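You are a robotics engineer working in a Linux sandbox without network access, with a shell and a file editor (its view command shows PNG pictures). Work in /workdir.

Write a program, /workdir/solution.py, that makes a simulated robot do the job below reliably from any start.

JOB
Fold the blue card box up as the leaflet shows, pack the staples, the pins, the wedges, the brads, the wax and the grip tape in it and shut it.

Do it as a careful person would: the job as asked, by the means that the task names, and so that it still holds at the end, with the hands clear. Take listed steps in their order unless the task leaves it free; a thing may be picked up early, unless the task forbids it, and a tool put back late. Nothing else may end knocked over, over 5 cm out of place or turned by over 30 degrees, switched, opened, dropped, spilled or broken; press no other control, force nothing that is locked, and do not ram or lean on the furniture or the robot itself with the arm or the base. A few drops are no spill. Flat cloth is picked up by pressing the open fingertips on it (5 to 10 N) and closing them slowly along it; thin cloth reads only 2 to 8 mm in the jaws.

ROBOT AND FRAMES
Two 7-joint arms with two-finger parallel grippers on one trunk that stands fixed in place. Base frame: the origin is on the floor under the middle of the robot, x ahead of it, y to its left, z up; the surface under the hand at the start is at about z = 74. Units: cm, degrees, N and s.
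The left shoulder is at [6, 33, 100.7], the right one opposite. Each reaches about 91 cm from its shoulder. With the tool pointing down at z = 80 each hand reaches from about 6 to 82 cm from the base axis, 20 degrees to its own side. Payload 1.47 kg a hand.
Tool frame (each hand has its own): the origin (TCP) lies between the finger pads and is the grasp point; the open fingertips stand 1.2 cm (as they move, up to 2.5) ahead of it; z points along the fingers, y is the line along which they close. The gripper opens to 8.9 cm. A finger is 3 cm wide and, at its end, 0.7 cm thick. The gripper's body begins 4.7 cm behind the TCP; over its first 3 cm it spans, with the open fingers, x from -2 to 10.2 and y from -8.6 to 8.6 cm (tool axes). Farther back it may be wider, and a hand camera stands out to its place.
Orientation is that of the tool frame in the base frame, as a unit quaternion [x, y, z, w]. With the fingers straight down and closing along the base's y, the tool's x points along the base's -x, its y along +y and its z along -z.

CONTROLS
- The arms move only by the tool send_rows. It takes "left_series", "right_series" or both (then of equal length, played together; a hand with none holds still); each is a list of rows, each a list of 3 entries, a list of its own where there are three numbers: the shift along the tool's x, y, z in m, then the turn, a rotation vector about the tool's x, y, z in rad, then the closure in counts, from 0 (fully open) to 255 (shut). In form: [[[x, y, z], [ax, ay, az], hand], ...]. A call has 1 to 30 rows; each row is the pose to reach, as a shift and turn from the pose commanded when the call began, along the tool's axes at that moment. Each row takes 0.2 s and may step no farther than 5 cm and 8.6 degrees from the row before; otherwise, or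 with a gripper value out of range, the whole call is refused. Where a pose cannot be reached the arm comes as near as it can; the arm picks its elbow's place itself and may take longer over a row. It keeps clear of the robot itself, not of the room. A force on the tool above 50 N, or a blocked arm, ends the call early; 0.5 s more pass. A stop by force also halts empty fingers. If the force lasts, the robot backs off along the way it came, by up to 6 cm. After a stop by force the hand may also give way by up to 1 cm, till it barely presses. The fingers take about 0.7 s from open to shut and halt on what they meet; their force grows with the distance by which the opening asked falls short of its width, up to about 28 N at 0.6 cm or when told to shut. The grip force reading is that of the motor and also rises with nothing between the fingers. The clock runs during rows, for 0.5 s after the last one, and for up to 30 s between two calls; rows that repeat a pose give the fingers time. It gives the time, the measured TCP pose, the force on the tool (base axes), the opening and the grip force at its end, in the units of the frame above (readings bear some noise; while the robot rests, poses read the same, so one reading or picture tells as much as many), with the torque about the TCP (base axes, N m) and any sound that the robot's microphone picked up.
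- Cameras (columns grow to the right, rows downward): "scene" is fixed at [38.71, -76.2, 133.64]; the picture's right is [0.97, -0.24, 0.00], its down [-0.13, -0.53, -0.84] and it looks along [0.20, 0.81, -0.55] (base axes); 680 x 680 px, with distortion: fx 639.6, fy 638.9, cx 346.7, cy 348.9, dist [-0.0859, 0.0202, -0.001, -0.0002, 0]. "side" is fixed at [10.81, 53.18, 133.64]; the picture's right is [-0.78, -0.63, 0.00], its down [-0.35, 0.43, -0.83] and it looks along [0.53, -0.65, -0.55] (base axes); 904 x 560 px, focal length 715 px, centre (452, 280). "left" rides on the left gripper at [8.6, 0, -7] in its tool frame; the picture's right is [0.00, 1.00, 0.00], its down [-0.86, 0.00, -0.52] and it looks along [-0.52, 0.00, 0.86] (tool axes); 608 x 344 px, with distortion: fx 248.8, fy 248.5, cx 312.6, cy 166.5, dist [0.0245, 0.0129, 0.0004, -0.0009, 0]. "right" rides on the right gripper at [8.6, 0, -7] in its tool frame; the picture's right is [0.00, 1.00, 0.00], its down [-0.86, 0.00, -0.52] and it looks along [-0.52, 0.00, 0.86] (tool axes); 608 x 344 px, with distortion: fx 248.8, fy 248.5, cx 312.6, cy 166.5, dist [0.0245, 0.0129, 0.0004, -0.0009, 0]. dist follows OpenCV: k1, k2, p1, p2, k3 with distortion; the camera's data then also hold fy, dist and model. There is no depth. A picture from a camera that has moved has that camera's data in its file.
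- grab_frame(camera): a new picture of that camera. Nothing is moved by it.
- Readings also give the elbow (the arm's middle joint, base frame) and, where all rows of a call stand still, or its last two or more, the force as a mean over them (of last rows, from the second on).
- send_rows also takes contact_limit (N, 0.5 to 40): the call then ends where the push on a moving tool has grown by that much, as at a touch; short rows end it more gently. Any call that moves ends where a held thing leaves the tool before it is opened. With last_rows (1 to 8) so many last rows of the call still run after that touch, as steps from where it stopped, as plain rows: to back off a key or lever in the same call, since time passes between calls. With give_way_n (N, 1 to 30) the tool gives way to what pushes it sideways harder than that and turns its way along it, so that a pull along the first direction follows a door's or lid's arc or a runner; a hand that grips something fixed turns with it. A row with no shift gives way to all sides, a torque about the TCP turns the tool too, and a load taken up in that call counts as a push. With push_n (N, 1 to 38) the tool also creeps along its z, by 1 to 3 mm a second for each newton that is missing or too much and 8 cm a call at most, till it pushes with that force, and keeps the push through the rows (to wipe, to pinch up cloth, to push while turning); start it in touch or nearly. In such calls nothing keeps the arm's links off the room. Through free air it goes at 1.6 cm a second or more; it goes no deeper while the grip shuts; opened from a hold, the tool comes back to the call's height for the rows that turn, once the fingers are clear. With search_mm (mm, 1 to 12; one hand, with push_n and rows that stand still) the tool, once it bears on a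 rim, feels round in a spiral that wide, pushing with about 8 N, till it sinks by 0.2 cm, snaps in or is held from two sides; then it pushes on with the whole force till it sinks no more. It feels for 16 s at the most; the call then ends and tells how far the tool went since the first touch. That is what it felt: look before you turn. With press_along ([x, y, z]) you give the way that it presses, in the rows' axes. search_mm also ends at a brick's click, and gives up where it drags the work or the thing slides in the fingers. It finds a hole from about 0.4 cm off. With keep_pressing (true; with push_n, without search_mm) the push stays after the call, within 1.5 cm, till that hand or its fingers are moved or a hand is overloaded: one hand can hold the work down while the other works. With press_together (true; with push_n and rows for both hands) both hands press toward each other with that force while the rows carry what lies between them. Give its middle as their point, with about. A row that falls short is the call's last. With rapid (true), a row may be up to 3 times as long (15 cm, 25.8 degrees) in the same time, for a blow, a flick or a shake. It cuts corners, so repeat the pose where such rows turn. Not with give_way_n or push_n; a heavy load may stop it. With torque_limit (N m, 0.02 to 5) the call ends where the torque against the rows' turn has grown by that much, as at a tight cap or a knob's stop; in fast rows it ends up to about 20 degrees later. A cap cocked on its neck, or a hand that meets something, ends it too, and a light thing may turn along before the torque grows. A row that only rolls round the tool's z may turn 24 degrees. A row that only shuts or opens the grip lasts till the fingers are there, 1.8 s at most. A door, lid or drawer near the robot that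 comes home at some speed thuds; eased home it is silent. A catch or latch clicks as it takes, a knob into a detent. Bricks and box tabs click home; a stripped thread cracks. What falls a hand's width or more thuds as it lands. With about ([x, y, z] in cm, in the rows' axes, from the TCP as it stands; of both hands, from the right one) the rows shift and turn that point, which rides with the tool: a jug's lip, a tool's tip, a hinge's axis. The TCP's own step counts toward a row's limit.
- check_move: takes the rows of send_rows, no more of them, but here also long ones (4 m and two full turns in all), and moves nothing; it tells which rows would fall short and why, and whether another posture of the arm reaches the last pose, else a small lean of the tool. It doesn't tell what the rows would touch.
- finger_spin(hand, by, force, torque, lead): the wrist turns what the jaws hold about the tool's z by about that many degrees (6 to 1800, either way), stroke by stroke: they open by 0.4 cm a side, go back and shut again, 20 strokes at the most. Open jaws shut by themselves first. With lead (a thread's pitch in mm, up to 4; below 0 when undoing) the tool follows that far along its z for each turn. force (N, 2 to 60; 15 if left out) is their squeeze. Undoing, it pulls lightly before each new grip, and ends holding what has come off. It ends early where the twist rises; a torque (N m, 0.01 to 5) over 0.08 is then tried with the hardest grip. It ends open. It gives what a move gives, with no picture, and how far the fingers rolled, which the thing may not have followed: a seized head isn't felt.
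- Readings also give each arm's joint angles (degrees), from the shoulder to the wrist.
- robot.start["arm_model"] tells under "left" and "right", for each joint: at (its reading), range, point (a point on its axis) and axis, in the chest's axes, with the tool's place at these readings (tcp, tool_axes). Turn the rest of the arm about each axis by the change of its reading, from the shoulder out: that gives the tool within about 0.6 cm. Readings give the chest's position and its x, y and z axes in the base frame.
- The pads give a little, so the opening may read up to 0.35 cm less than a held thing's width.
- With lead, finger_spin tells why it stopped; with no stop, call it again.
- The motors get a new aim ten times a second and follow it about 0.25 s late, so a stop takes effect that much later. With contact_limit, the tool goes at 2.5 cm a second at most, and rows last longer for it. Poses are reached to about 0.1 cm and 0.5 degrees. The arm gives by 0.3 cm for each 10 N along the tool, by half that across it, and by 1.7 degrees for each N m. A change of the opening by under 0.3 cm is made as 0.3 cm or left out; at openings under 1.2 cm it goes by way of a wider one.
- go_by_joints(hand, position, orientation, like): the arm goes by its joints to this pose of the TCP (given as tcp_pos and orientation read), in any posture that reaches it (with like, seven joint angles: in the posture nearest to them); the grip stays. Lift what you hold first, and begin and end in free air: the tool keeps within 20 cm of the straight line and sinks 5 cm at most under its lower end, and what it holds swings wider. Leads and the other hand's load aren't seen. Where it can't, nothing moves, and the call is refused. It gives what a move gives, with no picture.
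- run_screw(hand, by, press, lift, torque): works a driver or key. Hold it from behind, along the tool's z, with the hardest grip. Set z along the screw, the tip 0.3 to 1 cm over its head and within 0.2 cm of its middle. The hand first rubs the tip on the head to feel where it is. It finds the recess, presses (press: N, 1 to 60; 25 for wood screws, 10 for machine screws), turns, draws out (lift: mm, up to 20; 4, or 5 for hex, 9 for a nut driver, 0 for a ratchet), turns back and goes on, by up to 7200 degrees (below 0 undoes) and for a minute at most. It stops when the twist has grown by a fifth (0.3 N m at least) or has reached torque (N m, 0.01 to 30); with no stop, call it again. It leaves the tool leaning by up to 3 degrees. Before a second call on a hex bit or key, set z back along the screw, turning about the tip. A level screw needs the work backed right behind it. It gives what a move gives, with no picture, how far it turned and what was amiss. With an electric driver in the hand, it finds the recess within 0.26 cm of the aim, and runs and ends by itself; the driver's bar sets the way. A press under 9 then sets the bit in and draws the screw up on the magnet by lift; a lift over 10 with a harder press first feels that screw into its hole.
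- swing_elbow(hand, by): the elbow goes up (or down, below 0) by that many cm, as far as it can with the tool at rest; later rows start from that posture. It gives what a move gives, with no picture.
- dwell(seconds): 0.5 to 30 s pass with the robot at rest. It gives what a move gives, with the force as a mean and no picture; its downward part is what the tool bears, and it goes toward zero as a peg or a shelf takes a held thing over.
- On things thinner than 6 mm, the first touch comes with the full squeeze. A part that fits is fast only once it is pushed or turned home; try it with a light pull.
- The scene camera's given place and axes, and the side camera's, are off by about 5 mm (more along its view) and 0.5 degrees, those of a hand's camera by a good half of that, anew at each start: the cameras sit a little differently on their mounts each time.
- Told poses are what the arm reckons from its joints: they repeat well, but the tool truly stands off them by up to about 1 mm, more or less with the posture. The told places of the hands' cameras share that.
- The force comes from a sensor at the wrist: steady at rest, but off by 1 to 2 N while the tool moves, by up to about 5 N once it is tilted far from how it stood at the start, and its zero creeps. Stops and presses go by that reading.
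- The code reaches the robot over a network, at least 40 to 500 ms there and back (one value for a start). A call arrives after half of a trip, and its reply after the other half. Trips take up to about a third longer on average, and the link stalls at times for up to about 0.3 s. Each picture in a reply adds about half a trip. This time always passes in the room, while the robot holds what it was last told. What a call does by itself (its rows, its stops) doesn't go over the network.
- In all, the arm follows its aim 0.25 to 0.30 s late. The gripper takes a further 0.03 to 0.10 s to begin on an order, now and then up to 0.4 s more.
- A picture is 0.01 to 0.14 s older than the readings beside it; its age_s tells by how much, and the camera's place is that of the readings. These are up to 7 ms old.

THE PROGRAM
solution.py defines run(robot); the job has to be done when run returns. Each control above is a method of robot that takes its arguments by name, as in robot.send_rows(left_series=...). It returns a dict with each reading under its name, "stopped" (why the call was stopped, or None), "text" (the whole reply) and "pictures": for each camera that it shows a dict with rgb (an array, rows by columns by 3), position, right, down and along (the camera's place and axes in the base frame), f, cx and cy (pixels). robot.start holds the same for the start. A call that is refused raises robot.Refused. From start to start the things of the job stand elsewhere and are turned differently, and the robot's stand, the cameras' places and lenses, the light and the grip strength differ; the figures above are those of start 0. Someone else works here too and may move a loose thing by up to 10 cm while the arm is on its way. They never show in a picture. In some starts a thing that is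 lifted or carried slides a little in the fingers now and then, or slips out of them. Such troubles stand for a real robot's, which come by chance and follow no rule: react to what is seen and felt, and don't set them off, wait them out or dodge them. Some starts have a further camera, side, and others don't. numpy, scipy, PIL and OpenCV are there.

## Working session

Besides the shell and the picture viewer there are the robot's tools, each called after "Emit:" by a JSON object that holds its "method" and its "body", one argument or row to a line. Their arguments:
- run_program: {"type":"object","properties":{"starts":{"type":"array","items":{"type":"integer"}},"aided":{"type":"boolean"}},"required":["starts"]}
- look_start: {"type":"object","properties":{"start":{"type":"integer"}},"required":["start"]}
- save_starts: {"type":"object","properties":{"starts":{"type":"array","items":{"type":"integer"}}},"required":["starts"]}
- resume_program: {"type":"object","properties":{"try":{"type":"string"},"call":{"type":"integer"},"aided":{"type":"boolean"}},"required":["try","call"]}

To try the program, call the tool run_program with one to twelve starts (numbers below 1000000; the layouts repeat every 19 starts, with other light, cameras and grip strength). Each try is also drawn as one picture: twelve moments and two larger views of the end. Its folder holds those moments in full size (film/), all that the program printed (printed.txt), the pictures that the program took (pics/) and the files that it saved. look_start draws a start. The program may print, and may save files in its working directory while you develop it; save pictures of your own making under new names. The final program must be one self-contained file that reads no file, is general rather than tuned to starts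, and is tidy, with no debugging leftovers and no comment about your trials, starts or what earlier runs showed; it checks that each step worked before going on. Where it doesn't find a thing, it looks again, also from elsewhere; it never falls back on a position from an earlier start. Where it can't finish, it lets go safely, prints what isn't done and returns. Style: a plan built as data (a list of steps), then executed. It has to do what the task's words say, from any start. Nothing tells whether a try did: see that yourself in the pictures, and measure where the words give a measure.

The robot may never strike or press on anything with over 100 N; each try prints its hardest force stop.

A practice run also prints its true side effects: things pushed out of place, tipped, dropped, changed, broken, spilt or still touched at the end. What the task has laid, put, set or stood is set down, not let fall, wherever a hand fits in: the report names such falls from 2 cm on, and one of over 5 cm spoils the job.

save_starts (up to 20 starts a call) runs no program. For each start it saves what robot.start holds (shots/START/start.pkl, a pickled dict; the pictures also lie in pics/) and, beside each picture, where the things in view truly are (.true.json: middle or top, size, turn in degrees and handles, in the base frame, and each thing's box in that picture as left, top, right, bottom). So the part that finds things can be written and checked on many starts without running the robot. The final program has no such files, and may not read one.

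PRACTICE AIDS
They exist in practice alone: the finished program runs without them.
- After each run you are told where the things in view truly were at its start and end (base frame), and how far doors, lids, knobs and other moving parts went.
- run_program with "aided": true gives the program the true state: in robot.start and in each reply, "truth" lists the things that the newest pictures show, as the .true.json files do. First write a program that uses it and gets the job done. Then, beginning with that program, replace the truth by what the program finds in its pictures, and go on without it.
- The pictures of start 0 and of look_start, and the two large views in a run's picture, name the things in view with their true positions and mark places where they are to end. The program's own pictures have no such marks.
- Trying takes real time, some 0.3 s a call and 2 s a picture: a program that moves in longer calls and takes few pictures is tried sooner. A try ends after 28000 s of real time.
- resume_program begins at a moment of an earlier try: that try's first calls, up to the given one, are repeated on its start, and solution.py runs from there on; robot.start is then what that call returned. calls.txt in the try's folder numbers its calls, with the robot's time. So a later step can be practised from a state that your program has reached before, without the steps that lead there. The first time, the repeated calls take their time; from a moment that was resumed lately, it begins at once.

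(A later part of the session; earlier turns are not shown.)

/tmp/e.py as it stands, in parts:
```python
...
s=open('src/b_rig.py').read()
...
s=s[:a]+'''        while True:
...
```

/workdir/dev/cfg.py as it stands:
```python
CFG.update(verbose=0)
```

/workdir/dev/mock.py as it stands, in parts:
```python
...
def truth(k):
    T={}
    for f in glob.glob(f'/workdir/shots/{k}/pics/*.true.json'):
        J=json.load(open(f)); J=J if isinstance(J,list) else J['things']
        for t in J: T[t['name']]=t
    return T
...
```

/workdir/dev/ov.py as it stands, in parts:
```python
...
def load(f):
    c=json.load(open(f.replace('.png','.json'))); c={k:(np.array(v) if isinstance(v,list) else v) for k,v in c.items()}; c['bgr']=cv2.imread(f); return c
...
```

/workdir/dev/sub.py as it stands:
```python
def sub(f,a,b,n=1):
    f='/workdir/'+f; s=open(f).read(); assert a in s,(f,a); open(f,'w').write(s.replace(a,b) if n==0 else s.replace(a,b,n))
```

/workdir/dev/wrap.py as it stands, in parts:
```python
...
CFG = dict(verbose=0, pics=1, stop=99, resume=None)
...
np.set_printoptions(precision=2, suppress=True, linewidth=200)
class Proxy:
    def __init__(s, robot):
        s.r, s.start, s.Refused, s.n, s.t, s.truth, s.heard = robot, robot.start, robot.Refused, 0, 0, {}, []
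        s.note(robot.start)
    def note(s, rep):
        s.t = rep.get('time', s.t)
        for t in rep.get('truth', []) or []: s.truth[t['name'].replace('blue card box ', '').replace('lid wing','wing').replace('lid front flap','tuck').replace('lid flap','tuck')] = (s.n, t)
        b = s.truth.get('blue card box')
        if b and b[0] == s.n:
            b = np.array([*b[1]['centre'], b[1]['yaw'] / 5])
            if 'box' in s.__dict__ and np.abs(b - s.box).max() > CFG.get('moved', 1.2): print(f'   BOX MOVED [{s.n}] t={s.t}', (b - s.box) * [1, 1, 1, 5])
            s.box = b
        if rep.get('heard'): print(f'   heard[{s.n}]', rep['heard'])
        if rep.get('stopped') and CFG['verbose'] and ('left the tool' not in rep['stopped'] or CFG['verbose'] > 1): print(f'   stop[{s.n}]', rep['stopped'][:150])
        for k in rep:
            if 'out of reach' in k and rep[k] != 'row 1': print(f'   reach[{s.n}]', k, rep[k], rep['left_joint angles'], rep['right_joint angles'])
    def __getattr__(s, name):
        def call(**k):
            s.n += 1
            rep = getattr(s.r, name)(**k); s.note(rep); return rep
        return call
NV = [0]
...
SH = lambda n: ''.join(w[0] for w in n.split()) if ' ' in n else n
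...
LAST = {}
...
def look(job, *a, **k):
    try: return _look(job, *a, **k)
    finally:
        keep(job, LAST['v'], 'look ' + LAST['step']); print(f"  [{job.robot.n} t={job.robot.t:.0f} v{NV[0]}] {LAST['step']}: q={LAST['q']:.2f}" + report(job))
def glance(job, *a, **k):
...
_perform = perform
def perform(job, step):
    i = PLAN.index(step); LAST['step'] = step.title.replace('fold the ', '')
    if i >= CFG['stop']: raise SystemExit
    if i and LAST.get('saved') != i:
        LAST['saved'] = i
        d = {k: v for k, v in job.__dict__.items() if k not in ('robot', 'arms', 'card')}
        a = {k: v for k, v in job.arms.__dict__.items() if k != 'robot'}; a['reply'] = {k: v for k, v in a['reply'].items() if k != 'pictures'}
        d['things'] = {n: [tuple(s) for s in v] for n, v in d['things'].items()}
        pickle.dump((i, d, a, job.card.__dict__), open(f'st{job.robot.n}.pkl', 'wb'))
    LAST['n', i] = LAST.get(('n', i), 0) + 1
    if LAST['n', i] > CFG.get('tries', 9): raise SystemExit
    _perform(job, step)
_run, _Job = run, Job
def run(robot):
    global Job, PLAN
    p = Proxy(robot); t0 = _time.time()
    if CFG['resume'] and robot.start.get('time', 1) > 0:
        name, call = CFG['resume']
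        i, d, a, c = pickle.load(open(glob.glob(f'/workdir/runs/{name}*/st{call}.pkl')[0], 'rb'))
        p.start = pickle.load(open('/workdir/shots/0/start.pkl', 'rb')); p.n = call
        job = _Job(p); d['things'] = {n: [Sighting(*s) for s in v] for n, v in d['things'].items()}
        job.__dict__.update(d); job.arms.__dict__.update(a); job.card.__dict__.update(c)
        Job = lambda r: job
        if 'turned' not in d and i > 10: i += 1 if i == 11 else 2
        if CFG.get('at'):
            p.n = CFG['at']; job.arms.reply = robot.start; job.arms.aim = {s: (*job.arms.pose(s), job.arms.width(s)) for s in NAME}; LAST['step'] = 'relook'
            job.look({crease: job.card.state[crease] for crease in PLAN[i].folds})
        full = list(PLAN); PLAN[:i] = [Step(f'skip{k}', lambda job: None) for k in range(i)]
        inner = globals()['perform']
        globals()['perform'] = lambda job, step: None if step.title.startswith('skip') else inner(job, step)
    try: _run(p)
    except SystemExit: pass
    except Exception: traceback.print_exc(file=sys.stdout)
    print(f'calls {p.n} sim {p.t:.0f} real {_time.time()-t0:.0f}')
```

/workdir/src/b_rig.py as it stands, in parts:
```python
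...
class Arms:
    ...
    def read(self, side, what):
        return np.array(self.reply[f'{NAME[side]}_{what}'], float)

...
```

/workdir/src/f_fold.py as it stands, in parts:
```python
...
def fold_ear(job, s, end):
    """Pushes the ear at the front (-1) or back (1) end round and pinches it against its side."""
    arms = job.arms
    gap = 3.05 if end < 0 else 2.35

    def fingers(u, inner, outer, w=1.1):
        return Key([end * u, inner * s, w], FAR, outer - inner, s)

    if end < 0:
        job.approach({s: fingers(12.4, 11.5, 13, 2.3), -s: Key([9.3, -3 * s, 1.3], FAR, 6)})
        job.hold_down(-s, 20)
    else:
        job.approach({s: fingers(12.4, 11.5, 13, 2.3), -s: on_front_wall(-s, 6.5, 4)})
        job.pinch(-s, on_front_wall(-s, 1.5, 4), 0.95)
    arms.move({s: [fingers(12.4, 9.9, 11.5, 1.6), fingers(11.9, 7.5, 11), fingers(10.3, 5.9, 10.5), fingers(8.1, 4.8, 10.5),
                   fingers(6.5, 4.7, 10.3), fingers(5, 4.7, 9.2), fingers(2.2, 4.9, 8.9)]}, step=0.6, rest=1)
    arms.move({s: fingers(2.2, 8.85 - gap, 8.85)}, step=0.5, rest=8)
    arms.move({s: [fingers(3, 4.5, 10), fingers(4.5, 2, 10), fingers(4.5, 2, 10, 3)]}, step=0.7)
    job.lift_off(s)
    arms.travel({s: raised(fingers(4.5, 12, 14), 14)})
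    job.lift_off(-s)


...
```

Emit:
{"method": "run_program", "body": {
  "starts": [3,11,9,18],
  "aided": true
}}

```text
start 3: the program ran to its end; ended at 739 s after 357 calls; force stops 0; side effects: none; picture: runs/058_start3/film.png
truly, at the start (base frame, cm): blue card box middle [45.9, -11.1, 74.1], turned -123.0 degrees; staples middle [31.6, 6.2, 74.9], turned -73.0 degrees; blue card box inside top [46.1, -11.2, 74.3], turned -123.0 degrees; pins middle [35.4, -32.6, 74.9], turned 94.0 degrees; wedges middle [54.2, 9.2, 74.9], turned 93.0 degrees; brads middle [62.6, -38.6, 74.9], turned -114.0 degrees; wax middle [32.0, -40.6, 74.9], turned -112.0 degrees; grip tape middle [47.3, 12.3, 74.9], turned -91.0 degrees; blue card box left front ear middle [43.9, 3.4, 74.1], turned to -0.0 degrees (shut 90.0, open 0.0); stop collar middle [50.5, -48.0, 74.6], turned -90.0 degrees; blue card box right lid wing middle [56.0, -29.4, 74.1], turned to 0.0 degrees (shut 90.0, open 0.0); blue card box left side middle [51.9, -1.7, 74.1], turned to 0.0 degrees (shut 90.0, open 0.0); leather grip middle [42.5, -48.0, 74.9], turned -90.0 degrees; blue card box right back ear middle [47.8, -25.4, 74.1], turned to 0.0 degrees (shut 90.0, open 0.0); cap nut middle [59.0, -47.5, 75.0], turned -90.0 degrees; blue card box front wall middle [38.1, -6.0, 74.1], turned to -0.0 degrees (shut 90.0, open 0.0)
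truly, at the end (base frame, cm): blue card box middle [47.1, -11.3, 74.1], turned -126.0 degrees; staples middle [52.7, -8.9, 75.2], turned -37.0 degrees; blue card box inside top [47.2, -11.4, 74.3], turned -126.0 degrees; pins middle [35.4, -32.6, 74.9], turned 94.0 degrees; wedges middle [54.2, 9.2, 74.9], turned 93.0 degrees; brads middle [62.6, -38.6, 74.9], turned -114.0 degrees; wax middle [32.0, -40.6, 74.9], turned -112.0 degrees; grip tape middle [47.3, 12.3, 74.9], turned -91.0 degrees; blue card box left lid wing middle [63.8, -13.1, 82.8], turned to 88.3 degrees (shut 90.0, open 0.0); blue card box right lid wing middle [54.3, -26.5, 82.8], turned to 90.9 degrees (shut 90.0, open 0.0); blue card box right side middle [42.0, -18.3, 76.6], turned to 89.1 degrees (shut 90.0, open 0.0); blue card box left side middle [52.2, -4.2, 76.6], turned to 88.7 degrees (shut 90.0, open 0.0); blue card box left back ear middle [56.0, -10.3, 76.6], turned to 88.2 degrees (shut 90.0, open 0.0); blue card box right back ear middle [49.1, -20.1, 76.6], turned to 86.7 degrees (shut 90.0, open 0.0); blue card box right front ear middle [38.4, -12.1, 76.6], turned to 89.6 degrees (shut 90.0, open 0.0); blue card box left front ear middle [45.1, -2.7, 76.6], turned to 89.6 degrees (shut 90.0, open 0.0)
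truly, parts that move: blue card box left front ear turns from 90 (shut) to 0 (open) degrees: -0 at the start, -10.9 to 153.4 on the way, 89.6 at the end; blue card box right lid wing turns from 90 (shut) to 0 (open) degrees: 0 at the start, 0 to 162.3 on the way, 90.9 at the end; blue card box left side turns from 90 (shut) to 0 (open) degrees: 0 at the start, 0 to 139.8 on the way, 88.7 at the end; blue card box right back ear turns from 90 (shut) to 0 (open) degrees: 0 at the start, -11.9 to 157.7 on the way, 86.7 at the end; blue card box front wall turns from 90 (shut) to 0 (open) degrees: -0 at the start, -0.2 to 92.1 on the way, 89.7 at the end; blue card box right side turns from 90 (shut) to 0 (open) degrees: 0 at the start, 0 to 140.2 on the way, 89.1 at the end; blue card box right front ear turns from 90 (shut) to 0 (open) degrees: -0 at the start, -11.9 to 154.4 on the way, 89.6 at the end; blue card box back wall turns from 90 (shut) to 0 (open) degrees: -0 at the start, -0 to 83.8 on the way, 39.1 at the end
e blank: q=0.97 err(0.1,0.0,0) at(46,-11,-33)
  [57 t=110 v2] left side up: q=0.96 err(0.0,-0.0,0) at(46,-11,-33) ls=81/83
  [91 t=190 v3] right side up: q=0.97 err(0.1,0.1,-0) at(46,-11,-33) ls=82/83 rs=82/84
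  [112 t=231 v4] left front ear in: q=0.96 err(0.1,0.1,-0) at(46,-11,-33) ls=83/83 lfe=89/85 rs=81/84
  [134 t=276 v5] right front ear in: q=0.96 err(0.1,0.1,-1) at(47,-11,-34) ls=82/83 lfe=88/85 rs=83/84 rfe=87/86
  [169 t=350 v6] front wall up: q=0.96 err(0.1,0.1,-0) at(47,-11,-33) fw=41 wt=11 iw=18/27 ls=81/82 lfe=88/85 rs=81/83 rfe=88/86
   heard[189] click, click
  [204 t=432 v7] inner wall in: q=0.94 err(0.2,0.1,-1) at(47,-11,-34) fw=89 wt=102/82 iw=90/97 ls=89/89 lfe=88/90 rs=86/89 rfe=88/90
  [223 t=471 v8] left back ear in: q=0.95 err(0.2,0.1,-0) at(47,-11,-34) wt=90/80 iw=90/99 lbe=87/88
  [242 t=510 v9] right back ear in: q=0.93 err(0.2,0.1,-1) at(47,-11,-35) wt=90/78 iw=90/101 lbe=87/88 rbe=88/87
   BOX MOVED [250] t=522.8 [-0.5  0.2  2.1 -1. ]
   BOX MOVED [252] t=530.0 [ 0.4 -0.3 -1.9  1. ]
   BOX MOVED [258] t=548.4 [ 0.1  0.   0.  30. ]
  [263 t=554 v10] back wall up: q=0.92 err(-0.0,-0.1,-1) at(47,-12,-6) wt=90/76 iw=90/103 bw=85/84 lid=5/6 lbe=87 rbe=88/89
  [278 t=593 v11] left wing in: q=0.88 err(0.1,0.2,0) at(46,-11,-5) bw=84/81 lid=5/8 lbe=87/89 lw=102/88 rbe=88/89
  [299 t=642 v12] right wing in: q=0.87 err(0.1,0.3,-0) at(46,-11,-5) bw=78/81 lid=12/8 lbe=86/89 lw=96/88 rbe=88/89 rw=117/91
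  [317 t=677 v13] tuck in: q=0.87 err(0.1,0.1,-1) at(47,-11,-6) bw=42 tuck=55 lbe=87/88 lw=93/88 rbe=87/87 rw=96/91
   BOX MOVED [325] t=692.4 [ -0.2   0.    0.  -30. ]
  [331 t=699 v14] turn the box back: q=0.88 err(0.2,0.1,-1) at(47,-11,-37) bw=40 tuck=53 lbe=87/88 lw=92/88 rbe=87/87 rw=95/91
  [357 t=739 v15] pack the staples: q=0.86 err(0.2,0.1,-1) at(47,-11,-37) bw=40 tuck=54 lbe=87/88 lw=92/88 rbe=87/87 rw=94/91
Traceback (most recent call last):
  File "solution.py", line 1436, in run
    try: _run(p)
         ~~~~^^^
  File "solution.py", line 1297, in run
    if not succeeds(job, step):
           ~~~~~~~~^^^^^^^^^^^
  File "solution.py", line 1285, in succeeds
    perform(job, step)
    ~~~~~~~^^^^^^^^^^^
  File "solution.py", line 1414, in perform
    pickle.dump((i, d, a, job.card.__dict__), open(f'st{job.robot.n}.pkl', 'wb'))
    ~~~~~~~~~~~^^^^^^^^^^^^^^^^^^^^^^^^^^^^^^^^^^^^^^^^^^^^^^^^^^^^^^^^^^^^^^^^^^
_pickle.PicklingError: Can't pickle <class '<run_path>.Key'>: import of module '<run_path>' failed
calls 357 sim 739 real 677

start 11: the program ran to its end; ended at 709 s after 351 calls; force stops 0; side effects: none; picture: runs/058_start11/film.png
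truly, at the start (base frame, cm): blue card box middle [42.3, 1.9, 74.1], turned -58.0 degrees; staples middle [41.0, 20.7, 74.9], turned -61.0 degrees; blue card box inside top [42.5, 2.0, 74.3], turned -58.0 degrees; pins middle [35.8, -26.4, 74.9], turned 158.0 degrees; wedges middle [58.1, 27.9, 74.9], turned 24.0 degrees; brads middle [37.0, -17.5, 74.9], turned 70.0 degrees; wax middle [57.2, -18.7, 74.9], turned -22.0 degrees; grip tape middle [40.1, 29.5, 74.9], turned -24.0 degrees; blue card box left back ear middle [44.3, 16.2, 74.1], turned to 0.0 degrees (shut 90.0, open 0.0); blue card box left side middle [36.4, 11.2, 74.1], turned to 0.0 degrees (shut 90.0, open 0.0); blue card box right front ear middle [40.3, -12.5, 74.1], turned to -0.0 degrees (shut 90.0, open 0.0); blue card box left lid wing middle [52.5, 20.2, 74.1], turned to 0.0 degrees (shut 90.0, open 0.0); blue card box front wall middle [34.5, -3.1, 74.1], turned to -0.0 degrees (shut 90.0, open 0.0); blue card box wall top middle [32.2, -4.6, 74.1], turned to -0.0 degrees (shut 90.0, open 0.0); blue card box inner wall middle [29.9, -6.0, 74.1], turned to 0.0 degrees (shut 90.0, open 0.0); blue card box back wall middle [50.2, 6.9, 74.1], turned to -0.0 degrees (shut 90.0, open 0.0)
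truly, at the end (base frame, cm): blue card box middle [43.1, 2.5, 74.1], turned -55.0 degrees; staples middle [43.2, 8.5, 75.2], turned 35.0 degrees; blue card box inside top [43.3, 2.6, 74.3], turned -55.0 degrees; pins middle [35.8, -26.4, 74.9], turned 158.0 degrees; wedges middle [58.1, 27.9, 74.9], turned 24.0 degrees; brads middle [36.3, -18.2, 74.9], turned 66.0 degrees; wax middle [57.2, -18.7, 74.9], turned -22.0 degrees; grip tape middle [40.1, 29.5, 74.9], turned -24.0 degrees; blue card box right lid wing middle [59.9, 4.1, 82.8], turned to 87.7 degrees (shut 90.0, open 0.0); blue card box left lid wing middle [50.4, 17.7, 82.8], turned to 87.9 degrees (shut 90.0, open 0.0); blue card box left side middle [38.1, 9.6, 76.6], turned to 89.2 degrees (shut 90.0, open 0.0); blue card box right side middle [48.1, -4.6, 76.6], turned to 89.0 degrees (shut 90.0, open 0.0); blue card box right back ear middle [52.1, 1.4, 76.6], turned to 87.0 degrees (shut 90.0, open 0.0); blue card box left back ear middle [45.2, 11.3, 76.6], turned to 85.9 degrees (shut 90.0, open 0.0); blue card box left front ear middle [34.4, 3.4, 76.6], turned to 89.6 degrees (shut 90.0, open 0.0); blue card box right front ear middle [41.0, -6.0, 76.6], turned to 89.6 degrees (shut 90.0, open 0.0)
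truly, parts that move: blue card box left back ear turns from 90 (shut) to 0 (open) degrees: 0 at the start, -11.1 to 156.7 on the way, 85.9 at the end; blue card box left side turns from 90 (shut) to 0 (open) degrees: 0 at the start, 0 to 139.8 on the way, 89.2 at the end; blue card box right front ear turns from 90 (shut) to 0 (open) degrees: -0 at the start, -14.5 to 152.6 on the way, 89.6 at the end; blue card box left lid wing turns from 90 (shut) to 0 (open) degrees: 0 at the start, 0 to 160.4 on the way, 87.9 at the end; blue card box front wall turns from 90 (shut) to 0 (open) degrees: -0 at the start, -0.2 to 91.9 on the way, 89.7 at the end; blue card box wall top turns from 90 (shut) to 0 (open) degrees: -0 at the start, -0 to 83.2 on the way, 73.6 at the end; blue card box inner wall turns from 90 (shut) to 0 (open) degrees: 0 at the start, 0 to 122.4 on the way, 105.2 at the end; blue card box back wall turns from 90 (shut) to 0 (open) degrees: -0 at the start, -0 to 83.1 on the way, 39 at the end
  [18 t=22 v1] find the blank: q=0.94 err(0.1,-0.1,0) at(42,2,32)
  [51 t=98 v2] left side up: q=0.94 err(0.1,-0.1,-0) at(43,2,33) ls=81/83
  [89 t=183 v3] right side up: q=0.91 err(0.1,-0.1,1) at(43,2,33) ls=79/83 rs=84/84
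  [111 t=224 v4] left front ear in: q=0.94 err(0.0,-0.0,-1) at(43,2,32) ls=81/84 lfe=85/84 rs=82/84
  [133 t=267 v5] right front ear in: q=0.92 err(0.1,-0.1,-0) at(43,2,33) ls=81/84 lfe=85/83 rs=83/84 rfe=88/85
  [166 t=337 v6] front wall up: q=0.90 err(0.1,-0.2,0) at(43,2,32) fw=41 wt=11 iw=19/26 ls=78/82 lfe=86/83 rs=82/83 rfe=87/85
   heard[187] click, click
  [198 t=405 v7] inner wall in: q=0.88 err(0.1,-0.2,-0) at(43,2,33) fw=89 wt=101/82 iw=90/98 ls=85/89 lfe=82/90 rs=89/89 rfe=87/90
  [217 t=443 v8] left back ear in: q=0.89 err(0.1,-0.2,1) at(43,2,34) wt=90/80 iw=90/100 lbe=86/86
  [236 t=480 v9] right back ear in: q=0.87 err(0.1,-0.3,-0) at(43,2,34) wt=90/78 iw=90/101 lbe=85/86 rbe=84/87
   BOX MOVED [244] t=493.0 [-0.4 -0.2  2.1  0. ]
   BOX MOVED [246] t=500.1 [ 0.3  0.3 -1.8  0. ]
   BOX MOVED [252] t=518.5 [  0.1   0.    0.  -29. ]
  [257 t=524 v10] back wall up: q=0.86 err(-0.0,0.1,0) at(43,2,5) wt=90/76 iw=90/103 bw=83/83 lid=6/6 lbe=85/89 rbe=84
  [273 t=563 v11] left wing in: q=0.92 err(0.1,-0.3,-0) at(43,2,5) bw=78/81 lid=13/8 lbe=85/89 lw=88/88 rbe=83/89
  [293 t=611 v12] right wing in: q=0.69 err(0.2,-0.4,-1) at(43,2,4) bw=84/80 lid=6/8 lbe=85/89 lw=81/88 rbe=83/89 rw=121/88
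  [311 t=645 v13] tuck in: q=0.85 err(0.1,-0.2,1) at(43,2,6) bw=42 tuck=56 lbe=85/86 lw=92/88 rbe=86/87 rw=104/88
   BOX MOVED [319] t=659.9 [-0.1 -0.1  0.  29. ]
  [325 t=666 v14] turn the box back: q=0.77 err(0.2,-0.2,1) at(43,2,36) bw=40 tuck=55 lbe=85/86 lw=92/88 rbe=85/87 rw=85/88
  [351 t=709 v15] pack the staples: q=0.76 err(0.2,-0.2,1) at(43,2,36) bw=39 tuck=55 lbe=85/86 lw=92/88 rbe=85/87 rw=84/88
Traceback (most recent call last):
  File "solution.py", line 1436, in run
    try: _run(p)
         ~~~~^^^
  File "solution.py", line 1297, in run
    if not succeeds(job, step):
           ~~~~~~~~^^^^^^^^^^^
  File "solution.py", line 1285, in succeeds
    perform(job, step)
    ~~~~~~~^^^^^^^^^^^
  File "solution.py", line 1414, in perform
    pickle.dump((i, d, a, job.card.__dict__), open(f'st{job.robot.n}.pkl', 'wb'))
    ~~~~~~~~~~~^^^^^^^^^^^^^^^^^^^^^^^^^^^^^^^^^^^^^^^^^^^^^^^^^^^^^^^^^^^^^^^^^^
_pickle.PicklingError: Can't pickle <class '<run_path>.Key'>: import of module '<run_path>' failed
calls 351 sim 709 real 650

start 9: the program ran to its end; ended at 728 s after 353 calls; force stops 0; side effects: none; picture: runs/058_start9/film.png
truly, at the start (base frame, cm): blue card box middle [41.1, 3.9, 74.1], turned -79.0 degrees; staples middle [41.7, 21.9, 74.9], turned -103.0 degrees; blue card box inside top [41.2, 4.0, 74.3], turned -79.0 degrees; pins middle [71.6, -20.4, 74.9], turned 24.0 degrees; wedges middle [57.3, 27.5, 74.9], turned 39.0 degrees; brads middle [45.1, -17.1, 74.9], turned -38.0 degrees; wax middle [33.9, -16.2, 74.9], turned 166.0 degrees; grip tape middle [32.0, 23.1, 74.9], turned -18.0 degrees; blue card box right front ear middle [33.9, -8.7, 74.1], turned to -0.0 degrees (shut 90.0, open 0.0); blue card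 box right side middle [43.2, -6.9, 74.1], turned to 0.0 degrees (shut 90.0, open 0.0); blue card box left side middle [38.9, 14.8, 74.1], turned to 0.0 degrees (shut 90.0, open 0.0); blue card box left back ear middle [48.0, 16.6, 74.1], turned to 0.0 degrees (shut 90.0, open 0.0); blue card box front wall middle [31.9, 2.1, 74.1], turned to -0.0 degrees (shut 90.0, open 0.0); blue card box wall top middle [29.2, 1.6, 74.1], turned to -0.0 degrees (shut 90.0, open 0.0); blue card box left front ear middle [29.6, 12.9, 74.1], turned to -0.0 degrees (shut 90.0, open 0.0); blue card box right back ear middle [52.3, -5.1, 74.1], turned to 0.0 degrees (shut 90.0, open 0.0)
truly, at the end (base frame, cm): blue card box middle [42.9, 4.8, 74.1], turned -77.0 degrees; staples middle [45.0, 10.4, 75.2], turned 13.0 degrees; blue card box inside top [43.0, 4.8, 74.3], turned -77.0 degrees; pins middle [71.6, -20.4, 74.9], turned 24.0 degrees; wedges middle [57.3, 27.5, 74.9], turned 39.0 degrees; brads middle [45.1, -17.1, 74.9], turned -38.0 degrees; wax middle [34.2, -25.6, 74.9], turned 158.0 degrees; grip tape middle [32.0, 23.1, 74.9], turned -18.0 degrees; blue card box right lid wing middle [58.8, -0.1, 83.0], turned to 90.2 degrees (shut 90.0, open 0.0); blue card box left lid wing middle [55.2, 15.9, 83.0], turned to 90.2 degrees (shut 90.0, open 0.0); blue card box right side middle [44.8, -3.7, 76.6], turned to 89.0 degrees (shut 90.0, open 0.0); blue card box left side middle [41.0, 13.3, 76.6], turned to 89.2 degrees (shut 90.0, open 0.0); blue card box right back ear middle [50.7, 0.4, 76.6], turned to 87.4 degrees (shut 90.0, open 0.0); blue card box left back ear middle [48.1, 12.1, 76.6], turned to 86.7 degrees (shut 90.0, open 0.0); blue card box left front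 ear middle [35.2, 9.0, 76.6], turned to 89.6 degrees (shut 90.0, open 0.0); blue card box right front ear middle [37.7, -2.3, 76.6], turned to 89.6 degrees (shut 90.0, open 0.0)
truly, parts that move: blue card box right front ear turns from 90 (shut) to 0 (open) degrees: -0 at the start, -11.9 to 153.1 on the way, 89.6 at the end; blue card box right side turns from 90 (shut) to 0 (open) degrees: 0 at the start, 0 to 140.2 on the way, 89 at the end; blue card box left side turns from 90 (shut) to 0 (open) degrees: 0 at the start, 0 to 138.9 on the way, 89.2 at the end; blue card box left back ear turns from 90 (shut) to 0 (open) degrees: 0 at the start, -9.1 to 158.3 on the way, 86.7 at the end; blue card box front wall turns from 90 (shut) to 0 (open) degrees: -0 at the start, -0.1 to 91.9 on the way, 89.7 at the end; blue card box wall top turns from 90 (shut) to 0 (open) degrees: -0 at the start, -0 to 83.8 on the way, 73.9 at the end; blue card box left front ear turns from 90 (shut) to 0 (open) degrees: -0 at the start, -9.1 to 155.1 on the way, 89.6 at the end; blue card box right back ear turns from 90 (shut) to 0 (open) degrees: 0 at the start, -11.9 to 159.7 on the way, 87.4 at the end
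  [18 t=23 v1] find the blank: q=0.97 err(0.2,-0.0,1) at(41,4,12)
  [51 t=101 v2] left side up: q=0.97 err(0.2,-0.1,1) at(41,4,12) ls=80/83
  [87 t=184 v3] right side up: q=0.95 err(0.2,-0.1,1) at(41,4,12) ls=81/83 rs=84/84
  [109 t=227 v4] left front ear in: q=0.96 err(0.2,0.0,0) at(42,4,11) ls=83/83 lfe=86/85 rs=83/84
  [130 t=269 v5] right front ear in: q=0.94 err(0.2,-0.1,1) at(42,4,12) ls=82/83 lfe=86/85 rs=83/83 rfe=86/85
  [166 t=344 v6] front wall up: q=0.95 err(0.2,-0.0,0) at(42,4,11) fw=42 wt=11 iw=17/24 ls=82/82 lfe=86/85 rs=82/82 rfe=86/84
   heard[189] click, click
  [199 t=414 v7] inner wall in: q=0.96 err(0.2,-0.0,1) at(43,4,12) fw=90 wt=96/82 iw=91/97 ls=88/89 lfe=87/90 rs=89/89 rfe=84/90
  [218 t=453 v8] left back ear in: q=0.98 err(0.2,-0.1,-0) at(43,4,12) wt=90/80 iw=90/99
  [237 t=491 v9] right back ear in: q=0.97 err(0.2,-0.0,0) at(43,5,12) wt=90/79 iw=90/100 rbe=87/88
   BOX MOVED [245] t=506.0 [-0.4  0.   2.1  0. ]
   BOX MOVED [247] t=513.2 [ 0.5  0.  -1.9  0. ]
   BOX MOVED [253] t=531.6 [ 0.  0.  0. -7.]
  [262 t=545 v10] back wall up: q=0.85 err(0.1,-0.2,1) at(42,4,6) bw=82/82 lid=8/6 rbe=87/89
  [274 t=575 v11] left wing in: q=0.91 err(0.2,-0.1,-0) at(42,4,5) bw=79/82 lid=11/8 lw=89/90 rbe=86/89
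  [295 t=625 v12] right wing in: q=0.84 err(0.0,0.2,1) at(42,5,6) bw=80/81 lid=10/8 lbe=90/89 lw=93/90 rbe=86/89 rw=118/90
  [313 t=662 v13] tuck in: q=0.93 err(0.2,-0.0,0) at(43,5,5) bw=42 tuck=55 lbe=90/87 lw=92/90 rbe=88/87 rw=95/90
   BOX MOVED [321] t=677.9 [0. 0. 0. 7.]
  [327 t=685 v14] turn the box back: q=0.94 err(0.3,-0.0,0) at(43,5,13) bw=41 tuck=56 lbe=90/87 lw=92/90 rbe=87/87 rw=92/90
  [353 t=728 v15] pack the staples: q=0.93 err(0.2,-0.0,0) at(43,5,13) bw=41 tuck=56 lbe=90/87 lw=92/90 rbe=88/87 rw=92/90
Traceback (most recent call last):
  File "solution.py", line 1436, in run
    try: _run(p)
         ~~~~^^^
  File "solution.py", line 1297, in run
    if not succeeds(job, step):
           ~~~~~~~~^^^^^^^^^^^
  File "solution.py", line 1285, in succeeds
    perform(job, step)
    ~~~~~~~^^^^^^^^^^^
  File "solution.py", line 1414, in perform
    pickle.dump((i, d, a, job.card.__dict__), open(f'st{job.robot.n}.pkl', 'wb'))
    ~~~~~~~~~~~^^^^^^^^^^^^^^^^^^^^^^^^^^^^^^^^^^^^^^^^^^^^^^^^^^^^^^^^^^^^^^^^^^
_pickle.PicklingError: Can't pickle <class '<run_path>.Key'>: import of module '<run_path>' failed
calls 353 sim 728 real 662

start 18: the program ran to its end; ended at 711 s after 359 calls; force stops 0; side effects: none; picture: runs/058_start18/film.png
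truly, at the start (base frame, cm): blue card box middle [35.9, 5.8, 74.1], turned -81.0 degrees; staples middle [65.2, 27.6, 74.9], turned -96.0 degrees; blue card box inside top [36.1, 5.9, 74.3], turned -81.0 degrees; pins middle [24.7, -12.1, 74.9], turned 166.0 degrees; wedges middle [45.4, 32.0, 74.9], turned 92.0 degrees; brads middle [38.1, -12.4, 74.9], turned 160.0 degrees; wax middle [51.5, -9.4, 74.9], turned -179.0 degrees; grip tape middle [25.8, 34.4, 74.9], turned 151.0 degrees; blue card box right side middle [37.7, -5.1, 74.1], turned to 0.0 degrees (shut 90.0, open 0.0); blue card box right back ear middle [46.8, -3.5, 74.1], turned to 0.0 degrees (shut 90.0, open 0.0); blue card box left back ear middle [43.2, 18.3, 74.1], turned to 0.0 degrees (shut 90.0, open 0.0); blue card box right front ear middle [28.3, -6.6, 74.1], turned to -0.0 degrees (shut 90.0, open 0.0); blue card box left side middle [34.1, 16.8, 74.1], turned to 0.0 degrees (shut 90.0, open 0.0); blue card box back wall middle [45.1, 7.4, 74.1], turned to -0.0 degrees (shut 90.0, open 0.0); blue card box left lid wing middle [52.4, 18.7, 74.1], turned to 0.0 degrees (shut 90.0, open 0.0); blue card box front wall middle [26.7, 4.3, 74.1], turned to -0.0 degrees (shut 90.0, open 0.0)
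truly, at the end (base frame, cm): blue card box middle [37.3, 6.1, 74.1], turned -81.0 degrees; staples middle [40.0, 11.8, 75.2], turned 9.0 degrees; blue card box inside top [37.5, 6.2, 74.3], turned -81.0 degrees; pins middle [24.7, -12.1, 74.9], turned 166.0 degrees; wedges middle [45.4, 32.0, 74.9], turned 92.0 degrees; brads middle [38.1, -12.4, 74.9], turned 160.0 degrees; wax middle [51.5, -9.4, 74.9], turned -179.0 degrees; grip tape middle [25.8, 34.4, 74.9], turned 151.0 degrees; blue card box right lid wing middle [52.9, 0.3, 83.0], turned to 88.7 degrees (shut 90.0, open 0.0); blue card box left lid wing middle [50.3, 16.6, 83.0], turned to 87.4 degrees (shut 90.0, open 0.0); blue card box right side middle [38.7, -2.4, 76.6], turned to 89.4 degrees (shut 90.0, open 0.0); blue card box left side middle [35.9, 14.7, 76.6], turned to 88.8 degrees (shut 90.0, open 0.0); blue card box right back ear middle [44.8, 1.3, 76.6], turned to 89.2 degrees (shut 90.0, open 0.0); blue card box left back ear middle [43.0, 13.1, 76.6], turned to 86.3 degrees (shut 90.0, open 0.0); blue card box right front ear middle [31.7, -0.6, 76.6], turned to 89.6 degrees (shut 90.0, open 0.0); blue card box left front ear middle [29.9, 10.8, 76.6], turned to 89.6 degrees (shut 90.0, open 0.0)
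truly, parts that move: blue card box right side turns from 90 (shut) to 0 (open) degrees: 0 at the start, 0 to 141.4 on the way, 89.4 at the end; blue card box right back ear turns from 90 (shut) to 0 (open) degrees: 0 at the start, -14.4 to 157.9 on the way, 89.2 at the end; blue card box left back ear turns from 90 (shut) to 0 (open) degrees: 0 at the start, -9 to 157.6 on the way, 86.3 at the end; blue card box right front ear turns from 90 (shut) to 0 (open) degrees: -0 at the start, -14.4 to 153.6 on the way, 89.6 at the end; blue card box left side turns from 90 (shut) to 0 (open) degrees: 0 at the start, 0 to 138.9 on the way, 88.8 at the end; blue card box back wall turns from 90 (shut) to 0 (open) degrees: -0 at the start, -0 to 83.1 on the way, 40.3 at the end; blue card box left lid wing turns from 90 (shut) to 0 (open) degrees: 0 at the start, 0 to 159.6 on the way, 87.4 at the end; blue card box front wall turns from 90 (shut) to 0 (open) degrees: -0 at the start, -0.1 to 91.4 on the way, 89.6 at the end
.0,0) at(36,6,9)
  [50 t=97 v2] left side up: q=0.96 err(0.1,-0.1,-0) at(36,6,10) ls=81/83
  [85 t=176 v3] right side up: q=0.92 err(0.1,0.1,-1) at(36,6,9) ls=83/83 rs=80/84
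  [107 t=217 v4] left front ear in: q=0.91 err(0.1,0.0,-1) at(36,6,9) ls=83/83 lfe=83/84 rs=79/84
  [129 t=258 v5] right front ear in: q=0.90 err(0.2,0.1,-1) at(36,6,9) ls=83/83 lfe=82/84 rs=81/84 rfe=86/84
  [167 t=333 v6] front wall up: q=0.88 err(0.1,0.1,-0) at(37,6,10) fw=43 wt=9 iw=16/27 ls=82/81 lfe=81/84 rs=79/83 rfe=86/84
   heard[188] click, click
  [199 t=400 v7] inner wall in: q=0.92 err(0.1,0.1,-0) at(37,6,10) fw=88 wt=91/82 iw=90/97 ls=90/89 lfe=77/90 rs=84/89 rfe=80/90
  [218 t=438 v8] left back ear in: q=0.92 err(0.1,0.1,-1) at(37,6,9) wt=90/81 iw=90/98 lbe=88/86
  [239 t=477 v9] right back ear in: q=0.90 err(0.1,0.1,0) at(37,6,9) wt=90/79 iw=90/100 lbe=87/86 rbe=89/89
   BOX MOVED [247] t=490.1 [-0.4 -0.2  2.1  0. ]
   BOX MOVED [249] t=497.9 [ 0.3  0.2 -1.9  0. ]
  [259 t=518 v10] back wall up: q=0.81 err(-0.1,0.2,0) at(37,6,9) wt=90/77 iw=90/102 bw=81/83 lid=9/6 lbe=87/89 rbe=89
  [275 t=556 v11] left wing in: q=0.79 err(0.2,0.2,1) at(37,6,10) bw=86/81 lid=3/8 lbe=87/89 lw=92/88 rbe=89/89
  [291 t=596 v12] right wing in: q=0.78 err(0.2,0.2,1) at(37,6,10) bw=82/80 lid=8/8 lbe=87/89 lw=87/87 rbe=89/89 rw=120/89
  [313 t=638 v13] tuck in: q=0.90 err(0.0,0.1,-0) at(37,6,9) bw=41 tuck=54 lbe=87/86 lw=89/87 rbe=88/89 rw=96/89
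  [317 t=641 v14] turn the box back: q=0.90 err(0.1,0.1,0) at(37,6,9) bw=41 tuck=54 lbe=88/86 lw=89/87 rbe=89/89 rw=92/89
Trouble in "pack the staples": it has slipped out of the fingers
  [333 t=664 v15] pack the staples: q=0.90 err(0.1,0.1,-0) at(37,6,9) bw=41 tuck=55 lbe=87/86 lw=89/87 rbe=89/89 rw=93/89
  [359 t=710 v16] pack the staples: q=0.87 err(0.1,0.1,-0) at(37,6,9) bw=41 tuck=55 lbe=86/86 lw=89/87 rbe=88/89 rw=92/89
Traceback (most recent call last):
  File "solution.py", line 1436, in run
    try: _run(p)
         ~~~~^^^
  File "solution.py", line 1297, in run
    if not succeeds(job, step):
           ~~~~~~~~^^^^^^^^^^^
  File "solution.py", line 1285, in succeeds
    perform(job, step)
    ~~~~~~~^^^^^^^^^^^
  File "solution.py", line 1414, in perform
    pickle.dump((i, d, a, job.card.__dict__), open(f'st{job.robot.n}.pkl', 'wb'))
    ~~~~~~~~~~~^^^^^^^^^^^^^^^^^^^^^^^^^^^^^^^^^^^^^^^^^^^^^^^^^^^^^^^^^^^^^^^^^^
_pickle.PicklingError: Can't pickle <class '<run_path>.Key'>: import of module '<run_path>' failed
calls 359 sim 710 real 642
```

```bash
cd /workdir && python3 - <<'E'
exec(open('/workdir/dev/sub.py').read())
sub('dev/wrap.py',"if k not in ('robot', 'arms', 'card')}","if k not in ('robot', 'arms', 'card', 'way_back')}")
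sub('dev/wrap.py',"class Proxy:","""import builtins
_log = open('log.txt', 'w')
def print(*a, **k):
    text = ' '.join(map(str, a)); _log.write(text + '\\n'); _log.flush()
    if CFG['verbose'] or not (text.startswith('  [') or 'BOX MOVED' in text or 'heard' in text and 'click' in text): builtins.print(text)
class Proxy:""")
sub('dev/wrap.py',"""        b = s.truth.get('blue card box')
        if b and b[0] == s.n:""","""        for t in rep.get('truth', []) or []:
            if 'card box' not in t['name'] and 'centre' in t:
                old = s.__dict__.setdefault('was', {}).get(t['name']); c = np.array(t['centre']); s.was[t['name']] = (s.n, c)
                if old and np.linalg.norm(old[1] - c) > .6 and c[2] < 75.1 and old[1][2] < 75.1: print(f"   {t['name']} moved in calls {old[0]}..{s.n} by", c - old[1])
        b = s.truth.get('blue card box')
        if b and b[0] == s.n:""")
sub('dev/wrap.py',"""print(f"  [{job.robot.n} t=""","""print(f"{'  ' if LAST['q'] > .62 else ' ?'}[{job.robot.n} t=""")
sub('dev/wrap.py',"    _perform(job, step)\n","""    try: _perform(job, step)
    except Failed: print(f'   at call {job.robot.n}, step from {max(int(f[2:-4]) for f in glob.glob("st*.pkl") + ["st0.pkl"])}, v{NV[0]}:', '>'.join(f'{f.name}:{f.lineno}' for f in traceback.extract_tb(sys.exc_info()[2])[2:])); raise
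""")
sub('dev/wrap.py',"    print(f'calls {p.n}","""    print('end:', *(f"{SH(c)}={p.truth[c][1]['now']:.0f}" for c in ('back wall', 'lid', 'tuck', 'wall top') if c in p.truth))
    print(f'calls {p.n}""")
import pickle,glob
for f in sorted(glob.glob('runs/058_start9/p*.pkl')):
    st,mo,vs,T,tag=pickle.load(open(f,'rb')); print(f[-8:],tag,T.get('wax',{}).get('centre'))
for f in sorted(glob.glob('runs/058_start11/p*.pkl'))[:8]:
    st,mo,vs,T,tag=pickle.load(open(f,'rb')); print(f[-8:],tag,T.get('brads',{}).get('centre'))
E
```

```text
p001.pkl look find the blank [33.9, -16.2, 74.9]
p002.pkl look left side up [33.9, -16.2, 74.9]
p003.pkl look right side up [33.9, -16.2, 74.9]
p004.pkl look left front ear in [33.9, -16.2, 74.9]
p005.pkl look right front ear in [34.2, -25.6, 74.9]
p006.pkl look front wall up [34.2, -25.6, 74.9]
p007.pkl look inner wall in [34.2, -25.6, 74.9]
p008.pkl look left back ear in [34.2, -25.6, 74.9]
p009.pkl look right back ear in [34.2, -25.6, 74.9]
p010.pkl look back wall up [34.2, -25.6, 74.9]
p011.pkl look left wing in [34.2, -25.6, 74.9]
p012.pkl look right wing in [34.2, -25.6, 74.9]
p013.pkl look tuck in [34.2, -25.6, 74.9]
p014.pkl look turn the box back [34.2, -25.6, 74.9]
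p015.pkl look pack the staples [34.2, -25.6, 74.9]
p001.pkl look find the blank [37.0, -17.5, 74.9]
p002.pkl look left side up [37.0, -17.5, 74.9]
p003.pkl look right side up [37.0, -17.5, 74.9]
p004.pkl look left front ear in [37.0, -17.5, 74.9]
p005.pkl look right front ear in [36.3, -18.2, 74.9]
p006.pkl look front wall up [36.3, -18.2, 74.9]
p007.pkl look inner wall in [36.3, -18.2, 74.9]
p008.pkl look left back ear in [36.3, -18.2, 74.9]
```

```bash
cd /workdir && python3 - <<'E'
exec(open('/workdir/dev/sub.py').read())
sub('src/f_fold.py',"[fingers(12.4, 9.9, 11.5, 1.6), fingers(11.9, 7.5, 11),","[fingers(12.4, 9.9, 11.5, 2.2), fingers(11.9, 7.5, 11, 2.1),")
E
dev/b "verbose=0"
```

```text
(no output)
```

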